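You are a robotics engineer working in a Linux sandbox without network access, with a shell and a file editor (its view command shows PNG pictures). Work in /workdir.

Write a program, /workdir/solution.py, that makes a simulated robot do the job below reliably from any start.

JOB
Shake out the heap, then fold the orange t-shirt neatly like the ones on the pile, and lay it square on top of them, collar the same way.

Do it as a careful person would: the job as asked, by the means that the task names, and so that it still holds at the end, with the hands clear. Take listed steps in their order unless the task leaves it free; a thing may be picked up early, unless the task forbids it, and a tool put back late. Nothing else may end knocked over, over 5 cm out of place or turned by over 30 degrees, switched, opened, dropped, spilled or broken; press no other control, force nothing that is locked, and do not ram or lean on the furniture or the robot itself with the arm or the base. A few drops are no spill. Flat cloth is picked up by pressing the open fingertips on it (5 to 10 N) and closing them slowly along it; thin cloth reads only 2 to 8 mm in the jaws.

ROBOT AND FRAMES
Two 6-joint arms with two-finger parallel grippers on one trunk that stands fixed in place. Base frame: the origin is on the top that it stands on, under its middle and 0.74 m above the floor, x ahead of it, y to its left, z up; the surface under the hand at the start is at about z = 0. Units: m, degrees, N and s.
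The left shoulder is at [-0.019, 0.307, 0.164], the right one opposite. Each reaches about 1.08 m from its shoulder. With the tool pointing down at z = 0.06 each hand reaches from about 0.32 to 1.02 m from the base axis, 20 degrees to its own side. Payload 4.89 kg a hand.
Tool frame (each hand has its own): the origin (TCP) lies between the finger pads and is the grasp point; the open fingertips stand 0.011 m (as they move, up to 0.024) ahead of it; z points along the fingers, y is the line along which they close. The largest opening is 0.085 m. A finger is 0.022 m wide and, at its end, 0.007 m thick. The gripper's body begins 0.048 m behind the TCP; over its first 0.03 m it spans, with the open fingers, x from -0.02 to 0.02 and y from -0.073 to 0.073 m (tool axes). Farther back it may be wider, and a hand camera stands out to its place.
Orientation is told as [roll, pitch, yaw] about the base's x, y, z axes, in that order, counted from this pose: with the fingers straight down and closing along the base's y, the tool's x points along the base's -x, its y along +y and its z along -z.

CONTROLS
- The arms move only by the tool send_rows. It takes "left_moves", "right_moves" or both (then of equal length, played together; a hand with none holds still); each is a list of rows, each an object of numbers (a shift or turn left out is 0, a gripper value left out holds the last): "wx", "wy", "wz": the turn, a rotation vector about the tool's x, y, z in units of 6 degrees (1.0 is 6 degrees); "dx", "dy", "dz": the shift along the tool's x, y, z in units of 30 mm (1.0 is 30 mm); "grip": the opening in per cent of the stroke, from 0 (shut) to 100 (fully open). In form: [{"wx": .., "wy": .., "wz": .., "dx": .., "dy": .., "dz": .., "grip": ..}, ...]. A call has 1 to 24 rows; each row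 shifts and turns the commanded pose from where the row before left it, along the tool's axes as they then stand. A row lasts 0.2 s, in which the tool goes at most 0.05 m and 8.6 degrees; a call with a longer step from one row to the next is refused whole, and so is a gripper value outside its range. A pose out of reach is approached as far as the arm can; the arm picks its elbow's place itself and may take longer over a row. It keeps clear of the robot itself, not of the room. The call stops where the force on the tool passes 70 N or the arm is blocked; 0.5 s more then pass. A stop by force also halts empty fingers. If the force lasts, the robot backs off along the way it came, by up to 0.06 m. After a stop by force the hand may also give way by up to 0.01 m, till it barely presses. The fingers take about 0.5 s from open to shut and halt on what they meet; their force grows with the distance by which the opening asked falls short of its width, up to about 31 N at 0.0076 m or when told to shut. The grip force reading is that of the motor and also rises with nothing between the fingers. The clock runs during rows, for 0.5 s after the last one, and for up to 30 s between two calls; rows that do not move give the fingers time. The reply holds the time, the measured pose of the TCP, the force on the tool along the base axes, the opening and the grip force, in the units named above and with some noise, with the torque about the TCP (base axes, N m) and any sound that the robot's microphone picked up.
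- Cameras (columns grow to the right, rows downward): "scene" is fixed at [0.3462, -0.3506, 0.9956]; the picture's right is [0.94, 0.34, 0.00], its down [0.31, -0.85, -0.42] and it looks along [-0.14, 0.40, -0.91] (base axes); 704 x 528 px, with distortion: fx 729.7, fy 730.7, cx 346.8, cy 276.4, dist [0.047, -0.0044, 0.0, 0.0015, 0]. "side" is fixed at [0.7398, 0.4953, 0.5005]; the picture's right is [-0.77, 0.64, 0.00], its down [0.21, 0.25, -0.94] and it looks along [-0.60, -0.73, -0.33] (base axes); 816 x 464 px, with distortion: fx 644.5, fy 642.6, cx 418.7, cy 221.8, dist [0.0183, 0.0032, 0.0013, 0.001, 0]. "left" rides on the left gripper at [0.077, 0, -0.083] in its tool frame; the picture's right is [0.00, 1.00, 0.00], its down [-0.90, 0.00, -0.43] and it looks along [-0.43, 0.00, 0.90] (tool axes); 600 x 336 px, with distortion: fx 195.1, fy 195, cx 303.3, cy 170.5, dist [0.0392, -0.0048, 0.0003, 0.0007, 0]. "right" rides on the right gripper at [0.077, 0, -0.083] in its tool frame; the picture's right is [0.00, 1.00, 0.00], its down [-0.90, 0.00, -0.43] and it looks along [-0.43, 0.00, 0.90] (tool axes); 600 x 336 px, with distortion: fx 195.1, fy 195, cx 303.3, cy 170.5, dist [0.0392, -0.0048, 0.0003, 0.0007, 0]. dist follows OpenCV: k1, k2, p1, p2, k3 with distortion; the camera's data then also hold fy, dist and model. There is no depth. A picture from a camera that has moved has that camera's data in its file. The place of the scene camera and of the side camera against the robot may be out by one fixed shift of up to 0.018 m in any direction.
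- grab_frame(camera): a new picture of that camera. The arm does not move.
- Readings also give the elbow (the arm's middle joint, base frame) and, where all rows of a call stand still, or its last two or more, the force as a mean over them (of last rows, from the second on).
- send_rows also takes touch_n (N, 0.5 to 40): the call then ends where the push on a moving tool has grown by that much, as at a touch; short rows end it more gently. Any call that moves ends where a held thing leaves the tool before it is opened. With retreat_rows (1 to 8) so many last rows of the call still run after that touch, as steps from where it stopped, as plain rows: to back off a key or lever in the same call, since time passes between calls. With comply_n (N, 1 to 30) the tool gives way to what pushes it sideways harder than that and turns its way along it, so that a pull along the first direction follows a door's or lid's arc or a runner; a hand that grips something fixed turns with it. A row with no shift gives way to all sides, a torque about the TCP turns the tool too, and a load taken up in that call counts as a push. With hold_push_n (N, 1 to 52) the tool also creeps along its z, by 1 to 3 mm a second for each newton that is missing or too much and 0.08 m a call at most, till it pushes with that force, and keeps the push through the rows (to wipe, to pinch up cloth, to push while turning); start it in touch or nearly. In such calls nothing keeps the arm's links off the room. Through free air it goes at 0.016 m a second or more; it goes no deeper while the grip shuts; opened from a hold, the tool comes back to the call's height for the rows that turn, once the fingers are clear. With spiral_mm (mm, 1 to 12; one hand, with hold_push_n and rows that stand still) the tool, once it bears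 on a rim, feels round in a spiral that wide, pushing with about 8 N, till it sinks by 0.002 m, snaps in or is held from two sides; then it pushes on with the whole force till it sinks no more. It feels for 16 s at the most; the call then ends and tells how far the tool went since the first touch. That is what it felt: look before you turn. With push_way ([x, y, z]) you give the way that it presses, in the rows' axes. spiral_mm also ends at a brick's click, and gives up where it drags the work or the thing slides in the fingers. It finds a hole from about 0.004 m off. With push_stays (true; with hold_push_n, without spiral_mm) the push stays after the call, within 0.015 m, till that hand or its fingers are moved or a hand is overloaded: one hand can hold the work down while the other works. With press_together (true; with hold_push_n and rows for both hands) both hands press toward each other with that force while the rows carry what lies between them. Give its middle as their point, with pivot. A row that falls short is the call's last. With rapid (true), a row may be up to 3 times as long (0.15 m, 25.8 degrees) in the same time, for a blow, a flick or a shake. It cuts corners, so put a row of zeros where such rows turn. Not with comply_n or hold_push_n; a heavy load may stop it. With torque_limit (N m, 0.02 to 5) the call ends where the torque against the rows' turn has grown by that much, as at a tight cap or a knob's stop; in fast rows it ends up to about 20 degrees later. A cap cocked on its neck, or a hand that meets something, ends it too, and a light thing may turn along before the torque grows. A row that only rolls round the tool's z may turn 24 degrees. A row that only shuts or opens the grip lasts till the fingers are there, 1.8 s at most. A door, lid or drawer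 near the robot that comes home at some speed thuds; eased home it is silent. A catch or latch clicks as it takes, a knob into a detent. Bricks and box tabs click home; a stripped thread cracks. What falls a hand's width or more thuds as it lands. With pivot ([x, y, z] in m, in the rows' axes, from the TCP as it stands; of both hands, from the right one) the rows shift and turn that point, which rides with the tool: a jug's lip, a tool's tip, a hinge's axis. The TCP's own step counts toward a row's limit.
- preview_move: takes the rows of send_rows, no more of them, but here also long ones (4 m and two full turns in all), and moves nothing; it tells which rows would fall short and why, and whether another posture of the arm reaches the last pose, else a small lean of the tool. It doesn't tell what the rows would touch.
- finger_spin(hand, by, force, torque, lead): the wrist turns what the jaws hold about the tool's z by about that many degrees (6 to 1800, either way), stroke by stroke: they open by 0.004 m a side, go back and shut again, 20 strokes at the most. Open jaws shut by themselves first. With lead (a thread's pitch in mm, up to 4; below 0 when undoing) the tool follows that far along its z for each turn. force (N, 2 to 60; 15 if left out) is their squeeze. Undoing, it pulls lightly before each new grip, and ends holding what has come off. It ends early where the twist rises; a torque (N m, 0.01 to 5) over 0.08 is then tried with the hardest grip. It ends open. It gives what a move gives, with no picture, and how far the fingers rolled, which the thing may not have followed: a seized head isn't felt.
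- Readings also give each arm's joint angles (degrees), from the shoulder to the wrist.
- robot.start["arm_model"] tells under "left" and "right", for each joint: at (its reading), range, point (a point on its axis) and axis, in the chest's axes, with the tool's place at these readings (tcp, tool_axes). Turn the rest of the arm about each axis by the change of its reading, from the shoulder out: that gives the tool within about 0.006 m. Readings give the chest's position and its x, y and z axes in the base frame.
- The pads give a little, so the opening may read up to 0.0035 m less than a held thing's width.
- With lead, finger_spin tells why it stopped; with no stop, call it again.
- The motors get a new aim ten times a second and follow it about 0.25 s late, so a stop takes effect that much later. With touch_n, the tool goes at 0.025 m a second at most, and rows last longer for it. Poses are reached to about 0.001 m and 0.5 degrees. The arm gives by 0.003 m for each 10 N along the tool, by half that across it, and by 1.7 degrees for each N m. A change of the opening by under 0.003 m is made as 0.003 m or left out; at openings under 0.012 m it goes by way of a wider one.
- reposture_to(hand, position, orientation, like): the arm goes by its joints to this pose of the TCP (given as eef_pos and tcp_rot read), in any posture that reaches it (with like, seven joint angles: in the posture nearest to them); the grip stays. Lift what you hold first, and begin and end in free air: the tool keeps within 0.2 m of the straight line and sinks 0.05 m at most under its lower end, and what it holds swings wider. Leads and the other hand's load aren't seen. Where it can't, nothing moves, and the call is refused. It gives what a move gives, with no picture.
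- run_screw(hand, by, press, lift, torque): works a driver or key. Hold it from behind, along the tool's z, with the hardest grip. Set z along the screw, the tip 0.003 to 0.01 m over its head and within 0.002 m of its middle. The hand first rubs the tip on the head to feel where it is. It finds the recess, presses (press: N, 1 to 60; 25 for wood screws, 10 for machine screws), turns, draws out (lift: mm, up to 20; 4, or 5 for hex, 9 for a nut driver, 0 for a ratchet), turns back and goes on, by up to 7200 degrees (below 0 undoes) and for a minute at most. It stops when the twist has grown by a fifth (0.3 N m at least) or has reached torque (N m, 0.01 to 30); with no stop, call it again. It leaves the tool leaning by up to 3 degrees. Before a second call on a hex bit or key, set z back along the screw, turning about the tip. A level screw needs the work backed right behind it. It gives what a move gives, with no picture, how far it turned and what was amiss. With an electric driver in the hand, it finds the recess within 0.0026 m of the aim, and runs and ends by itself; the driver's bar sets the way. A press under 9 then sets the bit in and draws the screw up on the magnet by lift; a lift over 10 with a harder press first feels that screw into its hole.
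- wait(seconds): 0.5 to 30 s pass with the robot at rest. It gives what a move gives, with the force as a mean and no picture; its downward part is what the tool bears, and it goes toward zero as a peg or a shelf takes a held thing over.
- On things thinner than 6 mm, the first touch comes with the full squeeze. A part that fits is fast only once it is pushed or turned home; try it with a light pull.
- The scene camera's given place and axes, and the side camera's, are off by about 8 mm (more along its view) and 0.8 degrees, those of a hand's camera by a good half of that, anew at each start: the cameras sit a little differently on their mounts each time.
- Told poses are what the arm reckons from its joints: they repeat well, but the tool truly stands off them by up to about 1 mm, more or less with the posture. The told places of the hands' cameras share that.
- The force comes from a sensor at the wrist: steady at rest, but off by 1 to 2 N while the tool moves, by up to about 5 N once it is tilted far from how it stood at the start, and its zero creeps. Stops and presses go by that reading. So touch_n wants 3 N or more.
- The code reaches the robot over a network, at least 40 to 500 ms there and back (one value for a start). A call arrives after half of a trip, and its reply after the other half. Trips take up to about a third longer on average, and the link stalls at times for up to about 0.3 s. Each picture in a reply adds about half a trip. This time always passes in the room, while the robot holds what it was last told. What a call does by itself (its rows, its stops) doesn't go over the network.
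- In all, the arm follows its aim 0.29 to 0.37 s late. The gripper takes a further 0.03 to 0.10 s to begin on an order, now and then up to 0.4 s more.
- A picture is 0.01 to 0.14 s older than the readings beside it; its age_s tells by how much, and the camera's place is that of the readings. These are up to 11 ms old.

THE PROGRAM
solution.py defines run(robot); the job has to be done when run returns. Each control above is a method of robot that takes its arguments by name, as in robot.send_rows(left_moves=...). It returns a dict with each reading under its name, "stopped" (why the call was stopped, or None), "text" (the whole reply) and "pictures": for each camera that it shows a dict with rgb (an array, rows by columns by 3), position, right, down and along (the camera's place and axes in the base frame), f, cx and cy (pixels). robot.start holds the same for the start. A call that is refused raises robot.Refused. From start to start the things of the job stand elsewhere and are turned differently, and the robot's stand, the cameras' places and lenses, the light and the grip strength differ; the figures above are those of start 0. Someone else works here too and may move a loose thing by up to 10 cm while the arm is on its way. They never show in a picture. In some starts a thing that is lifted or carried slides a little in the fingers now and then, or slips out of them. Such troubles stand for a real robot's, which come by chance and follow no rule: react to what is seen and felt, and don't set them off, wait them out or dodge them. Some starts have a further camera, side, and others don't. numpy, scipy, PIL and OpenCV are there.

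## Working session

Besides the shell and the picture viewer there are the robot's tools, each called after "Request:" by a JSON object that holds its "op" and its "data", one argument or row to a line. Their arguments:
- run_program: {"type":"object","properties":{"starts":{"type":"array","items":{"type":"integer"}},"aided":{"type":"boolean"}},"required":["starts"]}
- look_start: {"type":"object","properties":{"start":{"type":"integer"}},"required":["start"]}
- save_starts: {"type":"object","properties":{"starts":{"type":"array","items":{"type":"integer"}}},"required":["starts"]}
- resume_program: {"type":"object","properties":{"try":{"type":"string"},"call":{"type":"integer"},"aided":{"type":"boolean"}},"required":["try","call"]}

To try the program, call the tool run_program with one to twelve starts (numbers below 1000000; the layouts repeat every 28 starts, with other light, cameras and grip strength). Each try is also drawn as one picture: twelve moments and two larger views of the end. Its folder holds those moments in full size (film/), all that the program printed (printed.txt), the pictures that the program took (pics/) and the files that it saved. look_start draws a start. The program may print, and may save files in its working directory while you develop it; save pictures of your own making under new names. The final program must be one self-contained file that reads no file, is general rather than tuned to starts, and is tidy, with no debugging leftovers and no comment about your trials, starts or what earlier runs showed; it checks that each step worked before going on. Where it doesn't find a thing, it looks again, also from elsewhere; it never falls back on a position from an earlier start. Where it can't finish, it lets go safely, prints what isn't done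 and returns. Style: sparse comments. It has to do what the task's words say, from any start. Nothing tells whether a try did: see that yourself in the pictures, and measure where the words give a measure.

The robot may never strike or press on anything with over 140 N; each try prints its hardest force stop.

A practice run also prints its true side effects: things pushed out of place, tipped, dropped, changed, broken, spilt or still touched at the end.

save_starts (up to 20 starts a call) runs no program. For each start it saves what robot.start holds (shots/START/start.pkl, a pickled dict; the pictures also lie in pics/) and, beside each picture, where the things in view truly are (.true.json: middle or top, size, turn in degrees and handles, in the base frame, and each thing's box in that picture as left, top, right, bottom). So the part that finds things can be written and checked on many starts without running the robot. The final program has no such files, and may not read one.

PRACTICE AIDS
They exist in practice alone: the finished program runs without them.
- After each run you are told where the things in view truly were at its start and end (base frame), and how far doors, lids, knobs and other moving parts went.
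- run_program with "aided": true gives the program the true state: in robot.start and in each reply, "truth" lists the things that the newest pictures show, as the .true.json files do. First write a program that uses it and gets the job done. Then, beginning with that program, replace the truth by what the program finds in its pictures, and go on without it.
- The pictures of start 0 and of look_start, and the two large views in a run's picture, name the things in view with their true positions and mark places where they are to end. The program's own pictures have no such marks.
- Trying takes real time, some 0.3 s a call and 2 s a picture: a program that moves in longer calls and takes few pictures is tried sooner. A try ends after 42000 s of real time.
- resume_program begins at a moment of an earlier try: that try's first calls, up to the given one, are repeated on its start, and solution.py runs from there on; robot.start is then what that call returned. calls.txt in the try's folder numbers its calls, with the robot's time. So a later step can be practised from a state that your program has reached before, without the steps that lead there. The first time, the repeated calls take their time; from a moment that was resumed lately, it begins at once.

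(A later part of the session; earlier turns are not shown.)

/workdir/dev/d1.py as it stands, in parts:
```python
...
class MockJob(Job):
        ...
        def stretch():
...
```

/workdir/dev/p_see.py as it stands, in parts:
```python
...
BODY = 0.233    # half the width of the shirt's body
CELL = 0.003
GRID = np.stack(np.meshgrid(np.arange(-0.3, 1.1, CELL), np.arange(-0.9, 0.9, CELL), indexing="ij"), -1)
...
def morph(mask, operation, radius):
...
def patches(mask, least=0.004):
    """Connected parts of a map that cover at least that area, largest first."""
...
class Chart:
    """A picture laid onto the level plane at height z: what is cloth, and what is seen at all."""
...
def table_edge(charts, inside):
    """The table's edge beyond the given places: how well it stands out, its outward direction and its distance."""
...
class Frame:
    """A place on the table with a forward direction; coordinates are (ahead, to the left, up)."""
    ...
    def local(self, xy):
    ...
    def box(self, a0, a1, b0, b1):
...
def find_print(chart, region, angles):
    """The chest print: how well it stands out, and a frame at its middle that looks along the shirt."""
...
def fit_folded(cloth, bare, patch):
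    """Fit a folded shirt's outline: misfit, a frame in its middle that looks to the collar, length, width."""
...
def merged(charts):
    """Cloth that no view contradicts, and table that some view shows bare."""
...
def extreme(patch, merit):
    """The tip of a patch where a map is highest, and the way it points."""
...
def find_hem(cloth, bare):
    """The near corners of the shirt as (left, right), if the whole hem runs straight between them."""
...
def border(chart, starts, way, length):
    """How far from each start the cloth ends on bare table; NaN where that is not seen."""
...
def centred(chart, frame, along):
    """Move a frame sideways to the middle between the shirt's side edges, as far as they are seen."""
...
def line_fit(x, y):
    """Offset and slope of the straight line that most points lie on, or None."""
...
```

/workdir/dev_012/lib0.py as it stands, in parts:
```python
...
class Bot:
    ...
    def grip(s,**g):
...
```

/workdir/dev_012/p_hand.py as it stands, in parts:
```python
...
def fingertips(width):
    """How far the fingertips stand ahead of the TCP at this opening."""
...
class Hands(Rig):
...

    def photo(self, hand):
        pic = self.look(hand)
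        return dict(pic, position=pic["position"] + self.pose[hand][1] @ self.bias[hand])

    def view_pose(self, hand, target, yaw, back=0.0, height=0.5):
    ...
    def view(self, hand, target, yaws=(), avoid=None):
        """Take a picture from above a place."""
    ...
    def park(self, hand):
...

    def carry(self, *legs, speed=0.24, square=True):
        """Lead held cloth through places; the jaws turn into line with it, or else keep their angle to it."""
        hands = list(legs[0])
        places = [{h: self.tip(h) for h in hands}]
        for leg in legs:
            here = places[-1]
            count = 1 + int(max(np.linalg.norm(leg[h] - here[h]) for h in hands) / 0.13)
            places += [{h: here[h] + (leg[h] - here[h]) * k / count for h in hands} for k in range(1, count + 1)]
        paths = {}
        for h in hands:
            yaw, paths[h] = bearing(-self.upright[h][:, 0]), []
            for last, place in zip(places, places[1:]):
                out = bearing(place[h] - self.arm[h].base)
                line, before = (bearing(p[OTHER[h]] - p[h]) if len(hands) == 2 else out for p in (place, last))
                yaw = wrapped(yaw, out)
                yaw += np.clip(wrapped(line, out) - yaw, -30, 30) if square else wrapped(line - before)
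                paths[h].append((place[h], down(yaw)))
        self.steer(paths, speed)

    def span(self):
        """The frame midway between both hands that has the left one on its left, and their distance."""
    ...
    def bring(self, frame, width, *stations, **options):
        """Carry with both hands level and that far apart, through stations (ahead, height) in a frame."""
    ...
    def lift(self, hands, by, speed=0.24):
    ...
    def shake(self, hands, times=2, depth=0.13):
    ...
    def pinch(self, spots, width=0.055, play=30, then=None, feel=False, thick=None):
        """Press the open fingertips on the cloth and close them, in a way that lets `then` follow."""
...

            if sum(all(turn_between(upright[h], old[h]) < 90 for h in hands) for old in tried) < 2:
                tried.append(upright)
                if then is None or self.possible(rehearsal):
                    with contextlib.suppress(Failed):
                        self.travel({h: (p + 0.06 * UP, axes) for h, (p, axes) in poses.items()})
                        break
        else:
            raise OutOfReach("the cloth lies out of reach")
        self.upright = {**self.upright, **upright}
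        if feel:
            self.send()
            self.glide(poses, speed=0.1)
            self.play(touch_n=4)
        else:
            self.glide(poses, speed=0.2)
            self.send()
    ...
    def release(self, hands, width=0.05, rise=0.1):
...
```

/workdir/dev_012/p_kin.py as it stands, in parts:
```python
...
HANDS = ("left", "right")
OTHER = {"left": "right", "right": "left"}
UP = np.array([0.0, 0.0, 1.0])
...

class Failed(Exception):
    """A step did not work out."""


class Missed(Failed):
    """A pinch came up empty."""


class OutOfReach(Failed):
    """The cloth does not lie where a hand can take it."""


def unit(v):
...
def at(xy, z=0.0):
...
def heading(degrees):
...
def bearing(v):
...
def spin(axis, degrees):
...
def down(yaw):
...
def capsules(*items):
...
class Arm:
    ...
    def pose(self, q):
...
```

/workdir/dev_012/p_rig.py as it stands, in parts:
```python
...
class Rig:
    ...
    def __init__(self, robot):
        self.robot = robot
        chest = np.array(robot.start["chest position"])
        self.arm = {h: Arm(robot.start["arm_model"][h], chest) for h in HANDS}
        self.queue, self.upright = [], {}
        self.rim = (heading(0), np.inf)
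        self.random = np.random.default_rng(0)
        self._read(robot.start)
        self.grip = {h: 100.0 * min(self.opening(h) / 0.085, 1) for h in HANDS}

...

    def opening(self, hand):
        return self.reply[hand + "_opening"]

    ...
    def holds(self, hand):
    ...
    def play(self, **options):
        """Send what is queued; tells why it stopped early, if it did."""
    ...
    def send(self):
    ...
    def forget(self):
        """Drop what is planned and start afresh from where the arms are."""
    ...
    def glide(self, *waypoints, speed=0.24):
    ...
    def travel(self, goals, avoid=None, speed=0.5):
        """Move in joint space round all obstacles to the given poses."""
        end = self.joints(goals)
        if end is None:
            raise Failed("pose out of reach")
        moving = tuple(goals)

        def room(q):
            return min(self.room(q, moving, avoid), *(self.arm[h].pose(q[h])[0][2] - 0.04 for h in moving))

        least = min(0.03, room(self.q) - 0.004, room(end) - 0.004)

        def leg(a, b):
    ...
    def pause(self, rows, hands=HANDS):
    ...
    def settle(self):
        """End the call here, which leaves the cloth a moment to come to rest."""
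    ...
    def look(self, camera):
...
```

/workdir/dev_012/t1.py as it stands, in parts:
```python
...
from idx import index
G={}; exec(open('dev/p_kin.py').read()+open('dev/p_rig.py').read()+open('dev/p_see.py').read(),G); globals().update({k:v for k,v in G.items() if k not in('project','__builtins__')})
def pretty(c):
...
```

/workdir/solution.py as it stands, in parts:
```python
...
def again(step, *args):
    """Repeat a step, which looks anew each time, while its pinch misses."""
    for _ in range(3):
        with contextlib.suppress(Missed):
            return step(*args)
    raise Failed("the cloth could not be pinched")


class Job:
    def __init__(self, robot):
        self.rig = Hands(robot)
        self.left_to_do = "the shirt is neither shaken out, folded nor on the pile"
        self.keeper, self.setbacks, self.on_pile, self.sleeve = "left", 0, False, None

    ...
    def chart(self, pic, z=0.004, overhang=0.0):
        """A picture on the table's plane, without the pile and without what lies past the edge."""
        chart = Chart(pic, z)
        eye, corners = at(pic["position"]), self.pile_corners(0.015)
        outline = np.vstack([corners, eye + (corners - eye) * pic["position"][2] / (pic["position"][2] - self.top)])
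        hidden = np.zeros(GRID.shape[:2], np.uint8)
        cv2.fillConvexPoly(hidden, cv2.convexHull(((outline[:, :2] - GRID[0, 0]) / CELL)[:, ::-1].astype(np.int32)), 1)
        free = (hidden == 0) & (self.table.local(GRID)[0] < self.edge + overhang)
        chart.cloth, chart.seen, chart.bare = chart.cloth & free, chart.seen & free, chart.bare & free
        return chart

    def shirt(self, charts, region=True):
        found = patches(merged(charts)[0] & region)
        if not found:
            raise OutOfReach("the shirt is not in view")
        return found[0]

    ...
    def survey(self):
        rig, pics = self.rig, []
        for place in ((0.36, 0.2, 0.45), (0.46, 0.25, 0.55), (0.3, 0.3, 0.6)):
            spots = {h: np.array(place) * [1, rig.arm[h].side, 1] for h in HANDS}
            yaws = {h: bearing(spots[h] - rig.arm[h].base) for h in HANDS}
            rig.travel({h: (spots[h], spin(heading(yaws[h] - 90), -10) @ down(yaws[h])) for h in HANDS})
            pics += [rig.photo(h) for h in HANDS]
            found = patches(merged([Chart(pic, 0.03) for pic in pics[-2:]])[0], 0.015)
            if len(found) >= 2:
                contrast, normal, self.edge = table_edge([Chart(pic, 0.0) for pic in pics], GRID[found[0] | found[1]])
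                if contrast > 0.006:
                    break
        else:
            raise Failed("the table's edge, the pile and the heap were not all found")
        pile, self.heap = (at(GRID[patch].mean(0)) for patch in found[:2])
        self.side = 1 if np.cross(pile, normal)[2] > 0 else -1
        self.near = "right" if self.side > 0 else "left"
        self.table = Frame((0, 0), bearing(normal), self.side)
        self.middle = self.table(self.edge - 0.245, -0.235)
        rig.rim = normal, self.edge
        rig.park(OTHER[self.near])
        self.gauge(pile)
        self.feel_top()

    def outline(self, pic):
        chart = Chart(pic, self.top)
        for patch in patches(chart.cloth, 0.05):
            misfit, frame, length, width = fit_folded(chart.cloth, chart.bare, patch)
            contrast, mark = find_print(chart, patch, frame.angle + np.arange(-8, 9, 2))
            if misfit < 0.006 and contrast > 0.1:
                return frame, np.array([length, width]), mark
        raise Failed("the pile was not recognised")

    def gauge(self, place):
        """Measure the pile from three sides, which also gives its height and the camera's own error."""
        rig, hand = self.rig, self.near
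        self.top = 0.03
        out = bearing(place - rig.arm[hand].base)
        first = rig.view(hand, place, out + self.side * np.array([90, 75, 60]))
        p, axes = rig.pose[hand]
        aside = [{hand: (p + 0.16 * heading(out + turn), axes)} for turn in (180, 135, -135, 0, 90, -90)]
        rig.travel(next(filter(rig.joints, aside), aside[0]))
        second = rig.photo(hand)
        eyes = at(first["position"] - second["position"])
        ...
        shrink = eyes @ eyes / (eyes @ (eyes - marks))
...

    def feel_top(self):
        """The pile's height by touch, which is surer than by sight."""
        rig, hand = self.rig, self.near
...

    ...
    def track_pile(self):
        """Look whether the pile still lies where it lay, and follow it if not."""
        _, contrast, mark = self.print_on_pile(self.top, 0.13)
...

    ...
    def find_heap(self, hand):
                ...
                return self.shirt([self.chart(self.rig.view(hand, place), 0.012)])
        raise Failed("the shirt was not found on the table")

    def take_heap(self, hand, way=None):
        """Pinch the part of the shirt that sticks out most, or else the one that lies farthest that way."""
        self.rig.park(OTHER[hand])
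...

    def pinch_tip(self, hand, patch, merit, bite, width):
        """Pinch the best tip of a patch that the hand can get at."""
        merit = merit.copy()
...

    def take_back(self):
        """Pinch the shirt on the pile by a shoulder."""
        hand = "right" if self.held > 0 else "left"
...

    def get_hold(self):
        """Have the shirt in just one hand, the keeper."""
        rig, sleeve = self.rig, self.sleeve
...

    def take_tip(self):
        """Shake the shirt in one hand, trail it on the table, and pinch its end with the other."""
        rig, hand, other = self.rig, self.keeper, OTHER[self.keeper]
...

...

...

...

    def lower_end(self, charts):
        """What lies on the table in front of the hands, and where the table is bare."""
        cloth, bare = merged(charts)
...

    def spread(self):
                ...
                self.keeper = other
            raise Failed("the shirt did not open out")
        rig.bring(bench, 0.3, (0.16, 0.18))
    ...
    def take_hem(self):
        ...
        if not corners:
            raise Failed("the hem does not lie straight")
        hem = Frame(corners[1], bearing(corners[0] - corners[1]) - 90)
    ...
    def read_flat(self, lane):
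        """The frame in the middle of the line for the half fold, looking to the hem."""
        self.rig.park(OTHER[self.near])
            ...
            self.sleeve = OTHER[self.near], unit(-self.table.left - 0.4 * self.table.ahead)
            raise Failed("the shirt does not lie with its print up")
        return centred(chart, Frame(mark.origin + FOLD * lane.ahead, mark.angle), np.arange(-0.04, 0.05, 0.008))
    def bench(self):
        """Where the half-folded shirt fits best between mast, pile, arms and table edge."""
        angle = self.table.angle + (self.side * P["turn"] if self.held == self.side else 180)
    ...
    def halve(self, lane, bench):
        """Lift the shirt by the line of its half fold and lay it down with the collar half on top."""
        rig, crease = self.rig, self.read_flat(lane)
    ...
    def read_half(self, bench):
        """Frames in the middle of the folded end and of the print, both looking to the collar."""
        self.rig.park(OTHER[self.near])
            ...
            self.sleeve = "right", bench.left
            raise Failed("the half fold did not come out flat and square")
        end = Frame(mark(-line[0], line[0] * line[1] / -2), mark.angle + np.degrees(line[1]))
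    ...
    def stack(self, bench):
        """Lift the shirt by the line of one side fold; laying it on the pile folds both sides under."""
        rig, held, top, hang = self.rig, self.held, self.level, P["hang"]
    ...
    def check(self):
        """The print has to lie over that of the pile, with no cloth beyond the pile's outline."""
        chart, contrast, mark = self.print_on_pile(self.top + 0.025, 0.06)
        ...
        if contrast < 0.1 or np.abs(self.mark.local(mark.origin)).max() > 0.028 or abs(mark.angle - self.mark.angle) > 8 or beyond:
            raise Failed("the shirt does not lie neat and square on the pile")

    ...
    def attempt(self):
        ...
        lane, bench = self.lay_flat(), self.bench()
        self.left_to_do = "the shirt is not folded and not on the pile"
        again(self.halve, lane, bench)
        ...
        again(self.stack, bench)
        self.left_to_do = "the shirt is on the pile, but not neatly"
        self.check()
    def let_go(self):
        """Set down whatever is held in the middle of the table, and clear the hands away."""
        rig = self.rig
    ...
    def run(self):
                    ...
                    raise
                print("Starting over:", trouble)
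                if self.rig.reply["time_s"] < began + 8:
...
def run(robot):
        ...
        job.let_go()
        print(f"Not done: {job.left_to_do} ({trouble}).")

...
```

View /workdir/v/a.jpg

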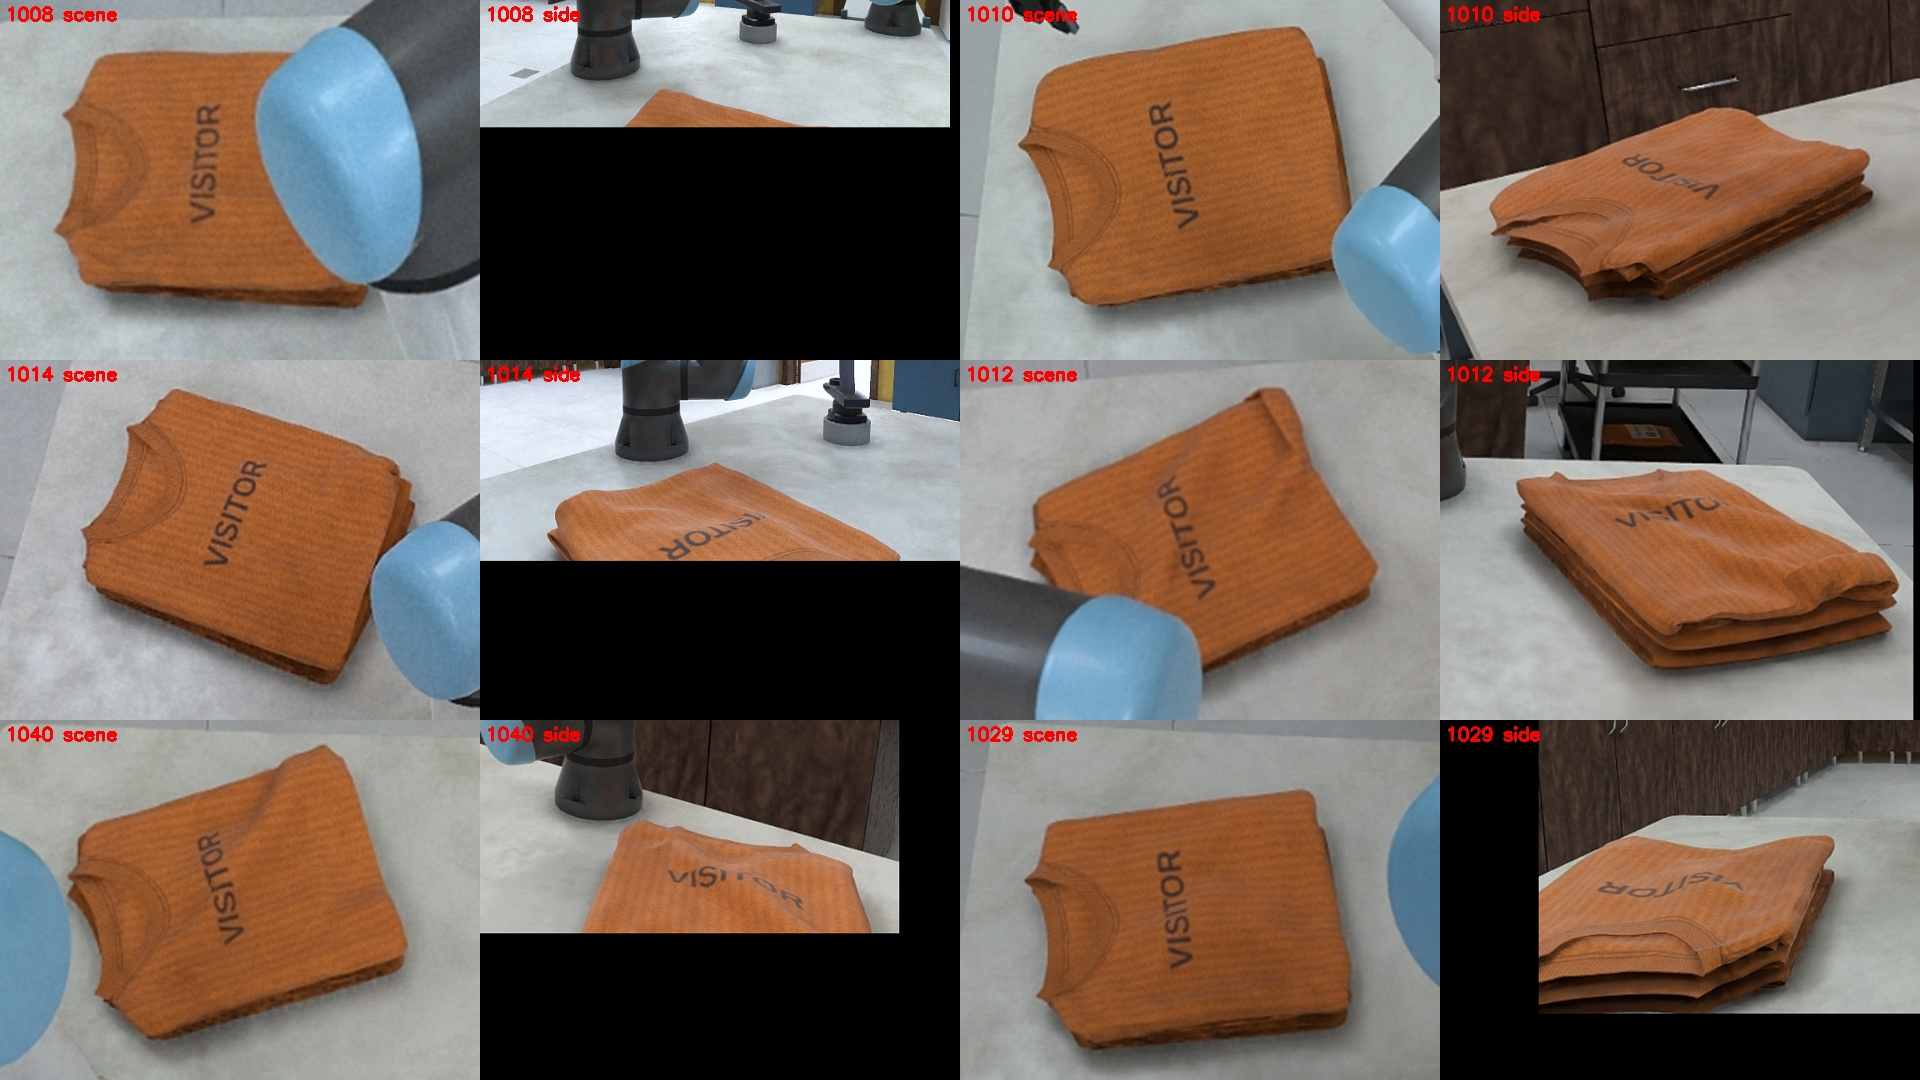

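```bash
cd /workdir; mkdir -p dev_014 && cp dev/p_*.py dev/d1.py dev_014/
python3 - <<'E'
s=open('dev/p_kin.py').read()
s=s.replace('''class Failed(Exception):
    """A step did not work out."""

''','''class Failed(Exception):
    """A step did not work out; `sleeve` tells with which hand, and on which side, to take the shirt up again."""

    def __init__(self, why, sleeve=None):
        super().__init__(why)
        self.sleeve = sleeve


class NotSeen(Failed):
    """A picture does not show what it should."""

''')
open('dev/p_kin.py','w').write(s)
E
cat > dev/p_job.py <<'E'


# ------------------------------------------------------------------- the job

HALF_FOLD = 0.195   # from the print to the half fold
SIDE_FOLD = 0.14    # from the shirt's middle to each side fold
REACH = 1.095       # from a shoulder to the fingertips, stretched out
INK = 0.11          # least contrast of the print
CAST = 7
SKEW = 0.0


def again(step, *args):
    """Repeat a step, which looks anew each time, while its pinch misses."""
    for _ in range(3):
        with contextlib.suppress(Missed):
            return step(*args)
    raise Failed("the cloth could not be pinched")


class Job:
    def __init__(self, robot):
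        self.rig = Hands(robot)
        self.left_to_do = "the shirt is neither shaken out, folded nor on the pile"
        self.keeper, self.on_pile = "left", False

    # -- finding the things

    def pile_corners(self, margin=0.0):
        return self.pile(*np.array([[1, 1, -1, -1], [1, -1, 1, -1]]) * (self.size[:, None] / 2 + margin))

    def chart(self, pic, z=0.004, overhang=0.0):
        """A picture on the table's plane, without the pile and without what lies past the edge."""
        chart = Chart(pic, z)
        eye, corners = at(pic["position"]), self.pile_corners(0.015)
        outline = np.vstack([corners, eye + (corners - eye) * pic["position"][2] / (pic["position"][2] - self.top)])
        hidden = np.zeros(GRID.shape[:2], np.uint8)
        cv2.fillConvexPoly(hidden, cv2.convexHull(((outline[:, :2] - GRID[0, 0]) / CELL)[:, ::-1].astype(np.int32)), 1)
        free = (hidden == 0) & (self.table.local(GRID)[0] < self.edge + overhang)
        chart.cloth, chart.seen, chart.bare = chart.cloth & free, chart.seen & free, chart.bare & free
        return chart

    def shirt(self, pic, z=0.004, region=True):
        found = patches(merged([self.chart(pic, z)])[0] & region)
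        if not found:
            raise OutOfReach("the shirt is not in view")
        return found[0]

    def study(self, hand, place, read):
        """Read a picture of a place; if it does not show what it should, look again from elsewhere."""
        rig, out = self.rig, bearing(place - self.rig.arm[hand].base)
        rig.park(OTHER[hand])
        try:
            return read(rig.view(hand, place))
        except NotSeen:
            return read(rig.view(hand, place - 0.06 * heading(out), out + np.array([45, -45])))

    def survey(self):
        rig, pics = self.rig, []
        for retry, place in enumerate(((0.36, 0.2, 0.45), (0.46, 0.25, 0.55), (0.3, 0.3, 0.6))):
            spots = {h: np.array(place) * [1, rig.arm[h].side, 1] for h in HANDS}
            yaws = {h: bearing(spots[h] - rig.arm[h].base) for h in HANDS}
            with contextlib.suppress(Failed):
                rig.travel({h: (spots[h], spin(heading(yaws[h] - 90), -10) @ down(yaws[h])) for h in HANDS})
                pics += [rig.photo(h) for h in HANDS]
                pile = self.read_table(pics)
                self.gauge(pile - 0.04 * retry * unit(pile))
                return self.feel_top()
            rig.forget()
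        raise Failed("the table's edge, the pile and the heap were not all found")

    def read_table(self, pics):
        """Find the table's free edge and the heap; gives the pile's rough place."""
        found = patches(merged([Chart(pic, 0.03) for pic in pics[-2:]])[0], 0.015)
        if len(found) < 2:
            raise NotSeen("the pile and the heap are not both in view")
        contrast, normal, self.edge = table_edge([Chart(pic, 0.0) for pic in pics], GRID[found[0] | found[1]])
        if contrast < 0.006:
            raise NotSeen("the table's edge does not stand out")
        pile, self.heap = (at(GRID[patch].mean(0)) for patch in found[:2])
        self.side = 1 if np.cross(pile, normal)[2] > 0 else -1
        self.near = "right" if self.side > 0 else "left"
        self.table = Frame((0, 0), bearing(normal), self.side)
        self.middle = self.table(self.edge - 0.245, -0.235)
        self.rig.rim = normal, self.edge
        return pile

    def outline(self, pic):
        chart = Chart(pic, self.top)
        for patch in patches(chart.cloth, 0.05):
            misfit, frame, length, width = fit_folded(chart.cloth, chart.bare, patch)
            contrast, mark = find_print(chart, patch, frame.angle + np.arange(-8, 9, 2))
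            if misfit < 0.006 and contrast > INK:
                return frame, np.array([length, width]), mark
        raise NotSeen("the pile was not recognised")

    def gauge(self, place):
        """Measure the pile from three sides, which also gives its height and the camera's own error."""
        rig, hand = self.rig, self.near
        self.top, rig.bias[hand] = 0.03, np.zeros(3)
        out = bearing(place - rig.arm[hand].base)
        rig.park(OTHER[hand])
        first = rig.view(hand, place, out + self.side * np.array([90, 75, 60]))
        p, axes = rig.pose[hand]
        aside = [{hand: (p + 0.16 * heading(out + turn), axes)} for turn in (180, 135, -135, 0, 90, -90)]
        rig.travel(next(filter(rig.joints, aside), aside[0]))
        second = rig.photo(hand)
        eyes = at(first["position"] - second["position"])
        marks = self.outline(first)[2].origin - self.outline(second)[2].origin
        shrink = eyes @ eyes / (eyes @ (eyes - marks))
        self.top = float(np.clip(first["position"][2] - shrink * (first["position"][2] - self.top), 0.015, 0.1))
        third = rig.view(hand, place, out - self.side * np.array([90, 75, 60]))
        error = self.outline(third)[0].origin - self.outline(first)[0].origin
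        rig.bias[hand] = np.linalg.lstsq((axes - rig.pose[hand][1])[:2], error[:2], rcond=0.2)[0]
        self.pile, self.size, self.mark = self.outline(rig.unbiased(hand, third))
        self.held = 1 if self.pile.left @ self.pile.origin < 0 else -1

    def feel_top(self):
        """The pile's height by touch, which is surer than by sight."""
        level = self.rig.touch(self.near, self.pile.origin, self.top + 0.03, self.top - 0.015, 3.5)
        self.level = np.clip(level, self.top - 0.01, self.top + 0.015)

    def read_top(self, pic, above=0.0):
        """The print that lies uppermost on the pile."""
        chart = Chart(pic, self.top + above)
        contrast, mark = find_print(chart, self.mark.box(-0.13, 0.13, -0.13, 0.13), self.mark.angle + np.arange(-30, 31, 2))
        if contrast < INK:
            raise NotSeen("no print shows on top of the pile")
        return mark

    def track_pile(self):
        """Look whether the pile still lies where it lay, and follow it if not."""
        mark = self.study(self.near, self.pile.origin, self.read_top)
        turn = mark.angle - self.mark.angle
        if np.linalg.norm(mark.origin - self.mark.origin) > 0.009 or abs(turn) > 2.5:
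            self.pile, self.mark = Frame(mark(*self.mark.local(self.pile.origin)), self.pile.angle + turn), mark

    def find_heap(self, hand):
        self.rig.park(OTHER[hand])
        for place in (self.heap, self.middle, self.table(0.1, -0.4), self.table(0.25, 0.1)):
            with contextlib.suppress(Failed):
                return self.shirt(self.rig.view(hand, place), 0.012)
        raise Failed("the shirt was not found on the table")

    # -- shaking out

    def pinch_tip(self, hand, patch, merit, bite, width):
        """Pinch the best tip of a patch that the hand can get at."""
        merit = merit.copy()
        for _ in range(6 * patch.any()):
            tip, out = extreme(patch, merit)
            spot = tip - bite * out
            fingers = spot + np.outer([-1, 1], out) * (width / 2 + 0.005)
            off_pile = (np.abs(self.pile.local(fingers)) - self.size[:, None] / 2).max(0).min()
            if off_pile > 0.012 and self.table.local(tip)[0] < self.edge - 0.02:
                with contextlib.suppress(OutOfReach):
                    return self.rig.pinch({hand: (spot, out)}, width)
            merit[np.linalg.norm(GRID - tip[:2], axis=2) < 0.05] = merit.min()
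        raise OutOfReach("the cloth lies out of reach")

    def take_heap(self, hand, way=None):
        """Pinch the part of the shirt that sticks out most, or else the one that lies farthest that way."""
        patch = self.find_heap(hand)
        self.heap = at(GRID[patch].mean(0))
        if way is None:
            thickest = CELL * ndimage.distance_transform_edt(patch).max()
            merit = CELL * ndimage.distance_transform_edt(~morph(patch, cv2.MORPH_OPEN, min(0.065, 0.8 * thickest)))
        else:
            merit = GRID @ way[:2]
        self.pinch_tip(hand, patch, merit, 0.014, 0.07)

    def take_back(self):
        """Pinch the shirt on the pile by a shoulder."""
        hand, frame = "right" if self.held > 0 else "left", self.pile
        with contextlib.suppress(NotSeen):
            frame = self.study(self.near, self.pile.origin, lambda pic: self.read_top(pic, 0.025))
        self.rig.park(OTHER[hand])
        self.rig.pinch({hand: (frame(0.1, 0.08 * self.held, self.level), frame.left)}, feel=True)

    def get_hold(self, sleeve):
        """Have the shirt in just one hand, the keeper."""
        rig = self.rig
        if not any(rig.holds(h) for h in HANDS):
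            for hand in HANDS:
                rig.free(hand)
            if self.on_pile:
                again(self.take_back)
            else:
                with contextlib.suppress(NotSeen):
                    self.track_pile()
                again(self.take_heap, *sleeve or (self.keeper,))
        self.on_pile, self.heap = False, self.middle
        if not rig.holds(self.keeper):
            self.keeper = OTHER[self.keeper]
        rig.free(OTHER[self.keeper])

    def take_tip(self):
        """Shake the shirt in one hand, trail it on the table, and pinch its end with the other."""
        rig, hand, other = self.rig, self.keeper, OTHER[self.keeper]
        way = Frame(self.middle, 55 * rig.arm[hand].side, rig.arm[hand].side)

        def trail(back, height, end):
            rig.park(other)
            rig.carry({hand: at(rig.tip(hand), max(rig.tip(hand)[2] + 0.02, 0.13))}, {hand: way(-0.02, 0, 0.82)}, speed=0.4)
            rig.shake((hand,))
            rig.carry({hand: way(back, 0, height)}, speed=0.3)
            rig.settle()
            rig.carry({hand: way(end - 0.16, 0, 0.27)}, {hand: way(end, 0, 0.245)})
            again(pinch_end)

        def pinch_end():
            pic = rig.view(other, way(-0.1), avoid=capsules((way(-0.1), rig.tip(hand), 0.07)))
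            merit = np.linalg.norm(GRID - rig.tip(hand)[:2], axis=2) - 0.45 * way.local(GRID)[1]
            self.pinch_tip(other, self.shirt(pic, region=way.box(-0.4, 0.4, -0.25, 0.25)), merit, 0.012, 0.045)

        try:
            trail(-0.26, 0.78, 0.46)
        except OutOfReach:
            trail(-0.24, 0.58, 0.27)

    def lower_end(self, *pics):
        """What lies on the table in front of the hands, and where the table is bare."""
        cloth, bare = merged([self.chart(pic) for pic in pics])
        cloth &= Frame(self.middle, 0).box(-0.25, 0.12, -0.36, 0.36)
        return np.any([np.zeros_like(cloth), *patches(cloth, 0.003)], 0), bare

    def spread(self):
        """Shake the shirt by its sleeves and lay it down so that its hem lies straight."""
        rig, ahead, other = self.rig, Frame(self.middle, 0), OTHER[self.keeper]
        side = rig.arm[other].side

        def lay_out():
            rig.lift(HANDS, 0.1)
            rig.bring(ahead, min(rig.span()[1], 0.62), (0.05, 0.6), speed=0.35)
            width = rig.stretch()
            rig.shake(HANDS)
            rig.bring(ahead, width, (-0.1, 0.535), (0.1, 0.345), (0.22, 0.305))
            cloth, bare = self.lower_end(*(rig.photo(h) for h in HANDS))
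            hem = width > 0.56 and find_hem(cloth, bare)
            return not hem and width > 0.63 and cloth.sum() * CELL ** 2 < 0.04, hem

        def pinch_corner():
            cloth, _ = self.lower_end(rig.view(other, ahead(-0.05)))
            a, b = ahead.local(GRID)
            self.pinch_tip(other, cloth, 0.25 * side * b - a - np.maximum(side * b - 0.1, 0), 0.02, 0.055)

        # Held diagonally, the shirt hangs short, with the free sleeve lowest.
        diagonal, hem = lay_out()
        if diagonal:
            rig.bring(ahead, rig.span()[1], (0.08, 0.55), (-0.09, 0.47), (0.05, 0.28))
            rig.carry({other: ahead(0.14, 0.2 * side, 0.09), self.keeper: ahead(0.2, -0.3 * side, 0.23)})
            rig.release((other,), 0.06)
            again(pinch_corner)
            _, hem = lay_out()
        if not hem:
            rig.bring(ahead, min(rig.span()[1], 0.4), (0.08, 0.42))
            rig.send()
            # The newer hold is the surer corner, and a twisted sleeve unwinds once it hangs free.
            self.keeper = other
            raise Failed("the shirt did not open out")
        rig.bring(ahead, 0.3, (0.16, 0.18))
        rig.bring(ahead, 0.26, (0.14, 0.08))
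        rig.release(HANDS, 0.06)

    def read_hem(self, pic):
        corners = find_hem(*self.lower_end(pic))
        if not corners:
            raise NotSeen("the hem does not lie straight")
        return corners

    def take_hem(self):
        left, right = self.study(OTHER[self.near], self.middle - [0.05, 0, 0], self.read_hem)
        hem = Frame(right, bearing(left - right) - 90)
        self.rig.pinch({"left": (left + 0.016 * hem.ahead - 0.022 * hem.left, hem.ahead), "right": (hem(0.016, 0.022), hem.ahead)})

    def lay_flat(self):
        """Shake the shirt by its hem and draw it out flat; gives the lane in which it ends up."""
        rig = self.rig
        beside = -self.table.local(self.pile_corners())[1].max()
        lane = Frame(self.table(self.edge, -np.clip(beside - 0.265, 0.17, 0.235)), self.table.angle)
        width, back = min(rig.span()[1], 0.43) - 0.005, max(-0.395, 0.05 - self.edge)
        rig.lift(HANDS, 0.1)
        rig.bring(lane, width, (back + 0.14, 0.73), speed=0.35)
        rig.shake(HANDS)
        rig.settle()
        rig.bring(lane, width, (back, 0.69), (back, 0.66), (-0.08, 0.39), (0.15, 0.19))
        with contextlib.suppress(Failed):
            rig.bring(lane, width, (0.25, 0.09))
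        rig.pause(3)
        rig.settle()
        # The shirt is longer than the table is deep: with the collar tucked under, little enough overhangs.
        rig.bring(lane, width, (0.15, 0.2), (-0.03, 0.45), (back + 0.16, 0.72), speed=0.35)
        rig.settle()
        rig.bring(lane, width, (back + 0.12, 0.7), (back, 0.595), speed=0.2)
        rig.settle()
        rig.bring(lane, width, (back + 0.25, 0.375), (0.15, 0.09), (0.085, -0.1))
        rig.release(HANDS, 0.05, 0.25)
        return lane

    # -- folding

    def read_flat(self, pic, lane):
        """The frame in the middle of the line for the half fold, looking to the hem."""
        chart = self.chart(pic)
        contrast, mark = find_print(chart, lane.box(-0.45, -HALF_FOLD - 0.02, -0.08, 0.08), lane.angle + np.arange(-14, 15, 2))
        if contrast < INK:
            raise NotSeen("the shirt does not lie with its print up", (OTHER[self.near], unit(-self.table.left - 0.4 * self.table.ahead)))
        return centred(chart, Frame(mark.origin + HALF_FOLD * lane.ahead, mark.angle), np.arange(-0.04, 0.05, 0.008))

    def bench(self):
        """Where the half-folded shirt fits best between mast, pile, arms and table edge."""
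        angle = self.table.angle + (self.side * 65 if self.held == self.side else 180)
        base = self.rig.arm[self.near].base
        body = np.mgrid[0:0.33:7j, -BODY:BODY:9j].reshape(2, -1)

        def margin(frame):
            a, b = frame.local((0.025, 0))
            ends = np.abs(self.pile.local(frame(*body))) - self.size[:, None] / 2
            return min(np.hypot(max(a - 0.37, 0), max(abs(b) - BODY, 0)) - 0.06,
                       np.linalg.norm(np.maximum(ends, 0), axis=0).min() - 0.02,
                       min(self.edge - self.table.local(frame(0, side * 0.17))[0] for side in (1, -1)),
                       (self.edge + 0.07 - max(self.table.local(frame(0.3, side * BODY))[0] for side in (1, -1))) / 2,
                       min(np.linalg.norm((frame(0, side * 0.19) - base)[:2]) for side in (1, -1)) - 0.265)

        return max((Frame((x, y), angle) for x in np.arange(0.25, 0.55, 0.01) for y in np.arange(-0.3, 0.3, 0.01)), key=margin)

    def halve(self, lane, bench):
        """Lift the shirt by the line of its half fold and lay it down with the collar half on top."""
        rig, crease = self.rig, self.study(self.near, lane(-0.22), lambda pic: self.read_flat(pic, lane))
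        back, width, hang = Frame(bench.origin, bench.angle + 180), 0.39, HALF_FOLD + 0.16

        def fold():
            rig.bring(rig.span()[0], width, (-0.01, 0.08), (-0.03, hang + 0.08), speed=0.3, square=False)
            rig.settle()
            rig.bring(back, width, (-0.2, hang + 0.1), speed=0.3, square=False)
            rig.shake(HANDS, 1, 0.08)
            rig.bring(back, width, (-hang - 0.01, hang + 0.04), square=False)
            rig.settle()
            rig.bring(back, width, (-hang + 0.02, hang - 0.01), (-0.2, 0.22), (-0.09, 0.11), (-0.012, 0.012), speed=0.2, square=False)

        rig.pinch({h: (crease(0, rig.arm[h].side * width / 2), crease.ahead) for h in HANDS}, play=10, then=fold)
        fold()
        rig.release(HANDS, 0.04)

    def read_half(self, pic, bench):
        """Frames in the middle of the folded end and of the print, both looking to the collar."""
        chart = self.chart(pic, 0.006, 0.05)
        contrast, mark = find_print(chart, bench.box(0.1, 0.27, -0.08, 0.08), bench.angle + np.arange(-14, 15, 2))
        across = np.arange(-0.16, 0.161, 0.01)
        line = line_fit(across, 0.08 + border(chart, mark(np.full_like(across, -0.08), across), -mark.ahead, 0.2))
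        if contrast < INK or line is None or abs(line[0] - HALF_FOLD) > 0.03 or abs(line[1]) > 0.16:
            raise NotSeen("the half fold did not come out flat and square", ("right", bench.left))
        end = Frame(mark(-line[0], line[0] * line[1] / -2), mark.angle + np.degrees(line[1]))
        return centred(chart, end, np.arange(0.02, 0.055, 0.004)), mark

    def stack(self, bench):
        """Lift the shirt by the line of one side fold; laying it on the pile folds both sides under."""
        rig, held, top = self.rig, self.held, self.level
        end, mark = self.study(self.near, bench(0.17, 0.03 * held), lambda pic: self.read_half(pic, bench))
        half = Frame(end.origin, bearing(mark.origin - end.origin))
        collar, inset, width = "left" if held > 0 else "right", 0.02, 0.25
        spots = {collar: half(inset + width) + held * SIDE_FOLD * mark.left, OTHER[collar]: half(inset) + held * SIDE_FOLD * end.left}
        by_print = self.pile.local(self.mark.origin)[0] - half.local(mark.origin)[0]
        middle = (by_print - self.size[0] / 2) / 2 + inset + width / 2 + 0.001
        lane = Frame(self.pile(middle, -held * self.size[1] / 2), self.pile.angle - 90 * held)
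        hang, over = 0.247, {collar: 0.015, OTHER[collar]: 0.031}
        short = 0.0

        def within_reach(h, ahead, height, t=0):
            places = lane(ahead - np.arange(0, 0.2, 0.002), np.full(100, rig.arm[h].side * width / 2 + held * SKEW * short * (1 - t)), top + height)
            return places[(np.linalg.norm(places - rig.arm[h].base, axis=1) < REACH).argmax()]

        def outward(by):
            return {h: within_reach(h, over[h] - by, hang + over[h] + by) for h in HANDS}

        def homeward(t, bow):
            return {h: within_reach(h, over[h] * (1 - t) - (self.size[1] - 0.019) * t, (hang + over[h]) * (1 - t) + 0.028 * t + bow, t)
                    for h in HANDS}

        # Where a hand cannot reach the far edge, the cloth's own swing carries it the rest of the way.
        short = max(over[h] - lane.local(place)[0] for h, place in outward(0).items())

        def fold():
            rig.bring(rig.span()[0], width, (0.02, 0.1), (0.08, 0.56), speed=0.3, square=False)
            rig.shake(HANDS, 1, 0.06)
            rig.settle()
            rig.bring(lane, width, (-0.22, top + 0.53), square=False)
            rig.pause(2)
            rig.settle()
            rig.carry(outward(0.21), *([outward(short)] if short > 0.004 else []), outward(0), speed=max(0.16, CAST * short), square=False)
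            rig.settle()
            rig.carry(homeward(0.2, -0.0105), homeward(0.5, 0.0075), homeward(0.8, 0.015), homeward(1, 0), speed=0.12, square=False)

        rig.pinch({h: (spots[h], half.left) for h in HANDS}, play=10, then=fold, thick=collar)
        fold()
        rig.send()
        self.on_pile = True
        rig.release(HANDS, 0.04, 0.12)

    def smooth(self):
        """Pat down the corners of the folded end, which stand up."""
        self.rig.park(OTHER[self.near])
        for side in (-self.held, self.held):
            corner = self.pile(0.025 - self.size[0] / 2, side * (self.size[1] / 2 - 0.027))
            with contextlib.suppress(OutOfReach):
                self.rig.touch(self.near, corner, self.level + 0.05, self.level, 8, width=0.013)

    def check(self, pic):
        """The print has to lie over that of the pile, with no cloth beyond the pile's outline."""
        mark, (a, b) = self.read_top(pic, 0.025), self.size / 2 + 0.03
        around = self.pile.box(-a - 0.08, a + 0.08, -b - 0.08, b + 0.08) & ~self.pile.box(-a, a, -b, b)
        beyond = patches(Chart(pic, self.top + 0.025).cloth & around, 0.0004)
        if np.abs(self.mark.local(mark.origin)).max() > 0.028 or abs(mark.angle - self.mark.angle) > 8 or beyond:
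            raise NotSeen("the shirt does not lie neat and square on the pile")

    # -- the whole

    def attempt(self, sleeve):
        self.get_hold(sleeve)
        self.left_to_do = "the shirt is neither shaken out, folded nor on the pile"
        self.take_tip()
        self.spread()
        again(self.take_hem)
        lane, bench = self.lay_flat(), self.bench()
        self.left_to_do = "the shirt is not folded and not on the pile"
        again(self.halve, lane, bench)
        self.track_pile()
        again(self.stack, bench)
        self.left_to_do = "the shirt is on the pile, but not neatly"
        self.smooth()
        self.study(self.near, self.pile.origin, self.check)

    def let_go(self):
        """Set down whatever is held in the middle of the table, and clear the hands away."""
        rig = self.rig
        with contextlib.suppress(Failed):
            rig.forget()
            for hand in [h for h in HANDS if rig.holds(h)][:1]:
                rig.free(OTHER[hand])
                rig.park(OTHER[hand])
                rig.carry({hand: rig.tip(hand) + 0.15 * UP}, {hand: at(self.middle, 0.8)}, {hand: at(self.middle, 0.12)})
                rig.send()
        for hand in HANDS:
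            with contextlib.suppress(Failed):
                rig.forget()
                rig.free(hand)
                rig.park(hand)
                rig.send()

    def run(self):
        self.survey()
        sleeve = None
        for setbacks in itertools.count(1):
            began = self.rig.clock()
            try:
                return self.attempt(sleeve)
            except Failed as trouble:
                if setbacks > 15 or self.rig.clock() > 1200:
                    raise
                print("Starting over:", trouble)
                sleeve = trouble.sleeve
            if self.rig.clock() < began + 8 or setbacks % 7 == 0:
                self.let_go()
                self.keeper = OTHER[self.keeper]
            self.rig.forget()


def run(robot):
    job = Job(robot)
    try:
        job.run()
    except Failed as trouble:
        job.let_go()
        print(f"Not done: {job.left_to_do} ({trouble}).")
E
python3 - <<'E'
s=open('/workdir/dev/p_hand.py').read()
s=s.replace('''    def photo(self, hand):
        pic = self.look(hand)
        return dict(pic, position=pic["position"] + self.pose[hand][1] @ self.bias[hand])
''','''    def unbiased(self, hand, pic):
        return dict(pic, position=pic["position"] + self.pose[hand][1] @ self.bias[hand])

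    def photo(self, hand):
        return self.unbiased(hand, self.look(hand))
''')
s=s.replace('''    def carry(self, *legs''','''    def touch(self, hand, place, high, low, force, width=0.085):
        """Lower the fingertips on a place till they press that hard, and lift them; gives the height they got to."""
        axes, ahead = down(bearing(place - self.arm[hand].base)), fingertips(width)
        self.grip[hand] = min(width / 0.00085, 100.0)
        self.travel({hand: (at(place, high + ahead + 0.05), axes)})
        self.glide({hand: (at(place, high + ahead), axes)})
        self.send()
        self.glide({hand: (at(place, low + ahead), axes)}, speed=0.03)
        self.play(touch_n=force)
        height = self.pose[hand][0][2] - ahead
        self.pause(2, (hand,))
        self.lift((hand,), 0.1)
        return height

    def carry(self, *legs''')
open('/workdir/dev/p_hand.py','w').write(s)
s=open('/workdir/dev/p_rig.py').read()
s=s.replace('''    def opening(self, hand):
''','''    def clock(self):
        return self.reply["time_s"]

    def opening(self, hand):
''')
s=s.replace('raise Failed("pose out of reach")','raise OutOfReach("a pose is out of reach")')
open('/workdir/dev/p_rig.py','w').write(s)
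E
grep -n "OutOfReach" dev/p_*.py; sed -n 50,62p runs/014_start1040/calls.txt | cut -c1-200; grep -E '^(edge|level|layout)' runs/014_start1040/log.txt runs/014_start1012/log.txt; sed -n '/== track_pile/,/== check/p' runs/014_start1040/log.txt | cut -c1-170; cat dev/mock.py
```

```text
dev/p_hand.py:159:            raise OutOfReach("the cloth lies out of reach")
dev/p_job.py:46:            raise OutOfReach("the shirt is not in view")
dev/p_job.py:156:                with contextlib.suppress(OutOfReach):
dev/p_job.py:159:        raise OutOfReach("the cloth lies out of reach")
dev/p_job.py:218:        except OutOfReach:
dev/p_job.py:405:            with contextlib.suppress(OutOfReach):
dev/p_kin.py:31:class OutOfReach(Failed):
dev/p_rig.py:168:            raise OutOfReach("a pose is out of reach")
50 141.9 s send_rows
51 145.6 s send_rows
52 147.6 s send_rows
53 151.6 s send_rows
54 151.8 s grab_frame
55 156.5 s send_rows
56 156.7 s grab_frame
57 161.7 s send_rows
58 165.8 s send_rows
59 170.2 s send_rows
60 173.4 s send_rows
61 175.1 s send_rows
62 179.2 s send_rows
runs/014_start1040/log.txt:layout 4 None
runs/014_start1040/log.txt:level 0.039197241466775924 0.0359755175344606
runs/014_start1040/log.txt:edge -45.0 0.447 top 0.0359755175344606 bias [0.00117046 0.00203218 0.00032536] pile [0.44421977 0.48846307 0.        ] 155.88357934541602 [0.34818536 0.27202244] mark (np.float64(0.007614730697643832), np.float64(-0.0006115787746930552))
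runs/014_start1012/log.txt:layout 4 None
runs/014_start1012/log.txt:level 0.04024050736605408 0.027125231807011374
runs/014_start1012/log.txt:edge -45.0 0.456 top 0.027125231807011374 bias [0.009545   0.00248425 0.00251784] pile [0.44566406 0.48986925 0.        ] 156.1024223412996 [0.34967508 0.27321133] mark (np.float64(0.009157231943036194), np.float64(-0.0007610191172941726))
== track_pile
 53 send15 rapid t=151.6 r=2496  |l 0.495 0.499 0.397 F0.1,0.5,-0.3 o85.2 |r 0.419 -0.497 0.381 F0.3,0.0,-0.4 o40.1 open [0.5]
 54 grab_frame left
      T [[0.138, -0.041, 0.002], [0.489, 0.267, 0.002], [0.521, 0.236, 0.011], [0.185, -0.124, 0.001]] [0.283, 0.134, 0.003] open 0.5 top 0.029
== stack
 55 send6 rapid t=156.5 r=2502  |l 0.407 -0.044 0.399 F0.1,0.3,0.5 o85.2 |r 0.419 -0.498 0.381 F0.3,-0.3,-0.4 o40.1 open [0.5]
 56 grab_frame left
      T [[0.138, -0.041, 0.002], [0.489, 0.267, 0.002], [0.521, 0.236, 0.011], [0.185, -0.124, 0.001]] [0.283, 0.134, 0.003] open 0.5 top 0.029
half 0.2 [ 0.183 -0.004] 0.3 (np.float64(0.1927559523809524), np.float64(-0.03779761904761905))
limit 0.07800000000000001
 57 send10 rapid t=161.7 r=2517  |l 0.240 -0.011 0.025 F0.0,0.7,2.9 o55.7 |r 0.409 -0.188 0.025 F-0.4,-0.1,3.3 o55.2 open [0.5]
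 58 send7 hold_ t=165.8 r=2623  |l 0.241 -0.012 0.029 F0.9,-0.3,5.1 o6.7 |r 0.410 -0.188 0.029 F0.0,0.2,5.6 o5.3 open [0.47]
 59 send14 rapid t=170.2 r=2736  |l 0.293 0.053 0.575 F1.6,-1.2,-1.5 o6.5 |r 0.464 -0.139 0.575 F-1.2,1.0,-0.5 o4.8 open [0.07]
 60 send12 t=173.4 r=2805  |l 0.328 0.451 0.588 F1.4,-0.3,-0.8 o6.5 |r 0.543 0.333 0.579 F-1.1,-1.2,0.0 o4.8 open [0.09]
 61 send4 rapid t=175.1 r=2844  |l 0.422 0.666 0.320 F2.7,-1.9,-0.2 o6.5 |r 0.613 0.491 0.324 F-2.6,0.6,0.3 o4.3 open [0.15]
 62 send16 t=179.2 r=2960  |l 0.314 0.421 0.086 F1.9,0.5,0.7 o6.5 |r 0.536 0.314 0.088 F-0.6,-0.1,0.7 o4.3 open [0.26]
 63 send3 t=181.2 r=3014  |l 0.314 0.421 0.086 F0.2,0.6,0.3 o40.3 |r 0.537 0.313 0.088 F0.4,-0.8,-0.1 o40.3 open [0.27]
== check
import pickle,sys,numpy as np
from scipy.spatial.transform import Rotation
class Mock:
    class Refused(Exception): pass
    def __init__(s,i,G):
        s.start=pickle.load(open(f'/workdir/shots/{i}/start.pkl','rb')); s.G=G
        import json
        s.start['truth']=json.load(open(f'/workdir/shots/{i}/pics/000_scene.true.json'))['things']
        s.arm={h:G['Arm'](s.start['arm_model'][h],np.array(s.start['chest position'])) for h in G['HANDS']}
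        s.st=dict(s.start); s.st['text']=''
        s.hook=None
    def pose(s,h): return np.array(s.st[h+'_eef_pos']),Rotation.from_euler('xyz',s.st[h+'_tcp_rot'],degrees=True).as_matrix()@np.diag([-1.,1,-1])
    def send_rows(s,**kw):
        st=dict(s.st); k=3 if kw.get('rapid') else 1
        for h in ('left','right'):
            rows=kw.get(h+'_moves')
            if not rows: continue
            assert len(rows)<=24
            n=len(rows); p,R=s.pose(h)
            for r in rows:
                d=np.array([r.get(a,0) for a in('dx','dy','dz')])*.03; w=np.array([r.get(a,0) for a in('wx','wy','wz')])*6
                assert np.linalg.norm(d)<=.05*k and np.linalg.norm(w)<=8.6*k,(h,d,w,k)
                p=p+R@d; R=R@Rotation.from_rotvec(w,degrees=True).as_matrix()
                q=s.arm[h].solve(p,R,0); assert q is not None,(h,p)
                if 'grip' in r:
                    assert 0<=r['grip']<=100
                    st[h+'_opening']=max(r["grip"]*.00085,.006)
            st[h+'_eef_pos']=list(p); st[h+'_tcp_rot']=list(Rotation.from_matrix(R@np.diag([-1.,1,-1])).as_euler('xyz',degrees=True)); st[h+'_joint angles']=list(np.insert(q,2,0))
        st['time_s']+=n*.2+.9; s.st=st
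        if s.hook: s.hook(s)
        return s.st
    def wait(s,seconds):
        s.st=dict(s.st); s.st['time_s']+=seconds+.4; return s.st
    def grab_frame(s,camera):
        s.st['time_s']+=.6
        p=dict(s.start['pictures'][camera])
        if camera in('left','right'):
            c,R=s.pose(camera); p['position']=c+R@[.077,0,-.083]; p['right']=R@[0,1,0]; p['down']=R@[-.903,0,-.4295]; p['along']=R@[-.4295,0,.903]
        return {'pictures':{camera:p},'truth':s.st['truth']}
if __name__=='__main__':
    G={}; exec(compile(open('/workdir/solution.py').read(),'solution.py','exec'),G)
    for i in sys.argv[1:]: G['run'](Mock(int(i),G))
```

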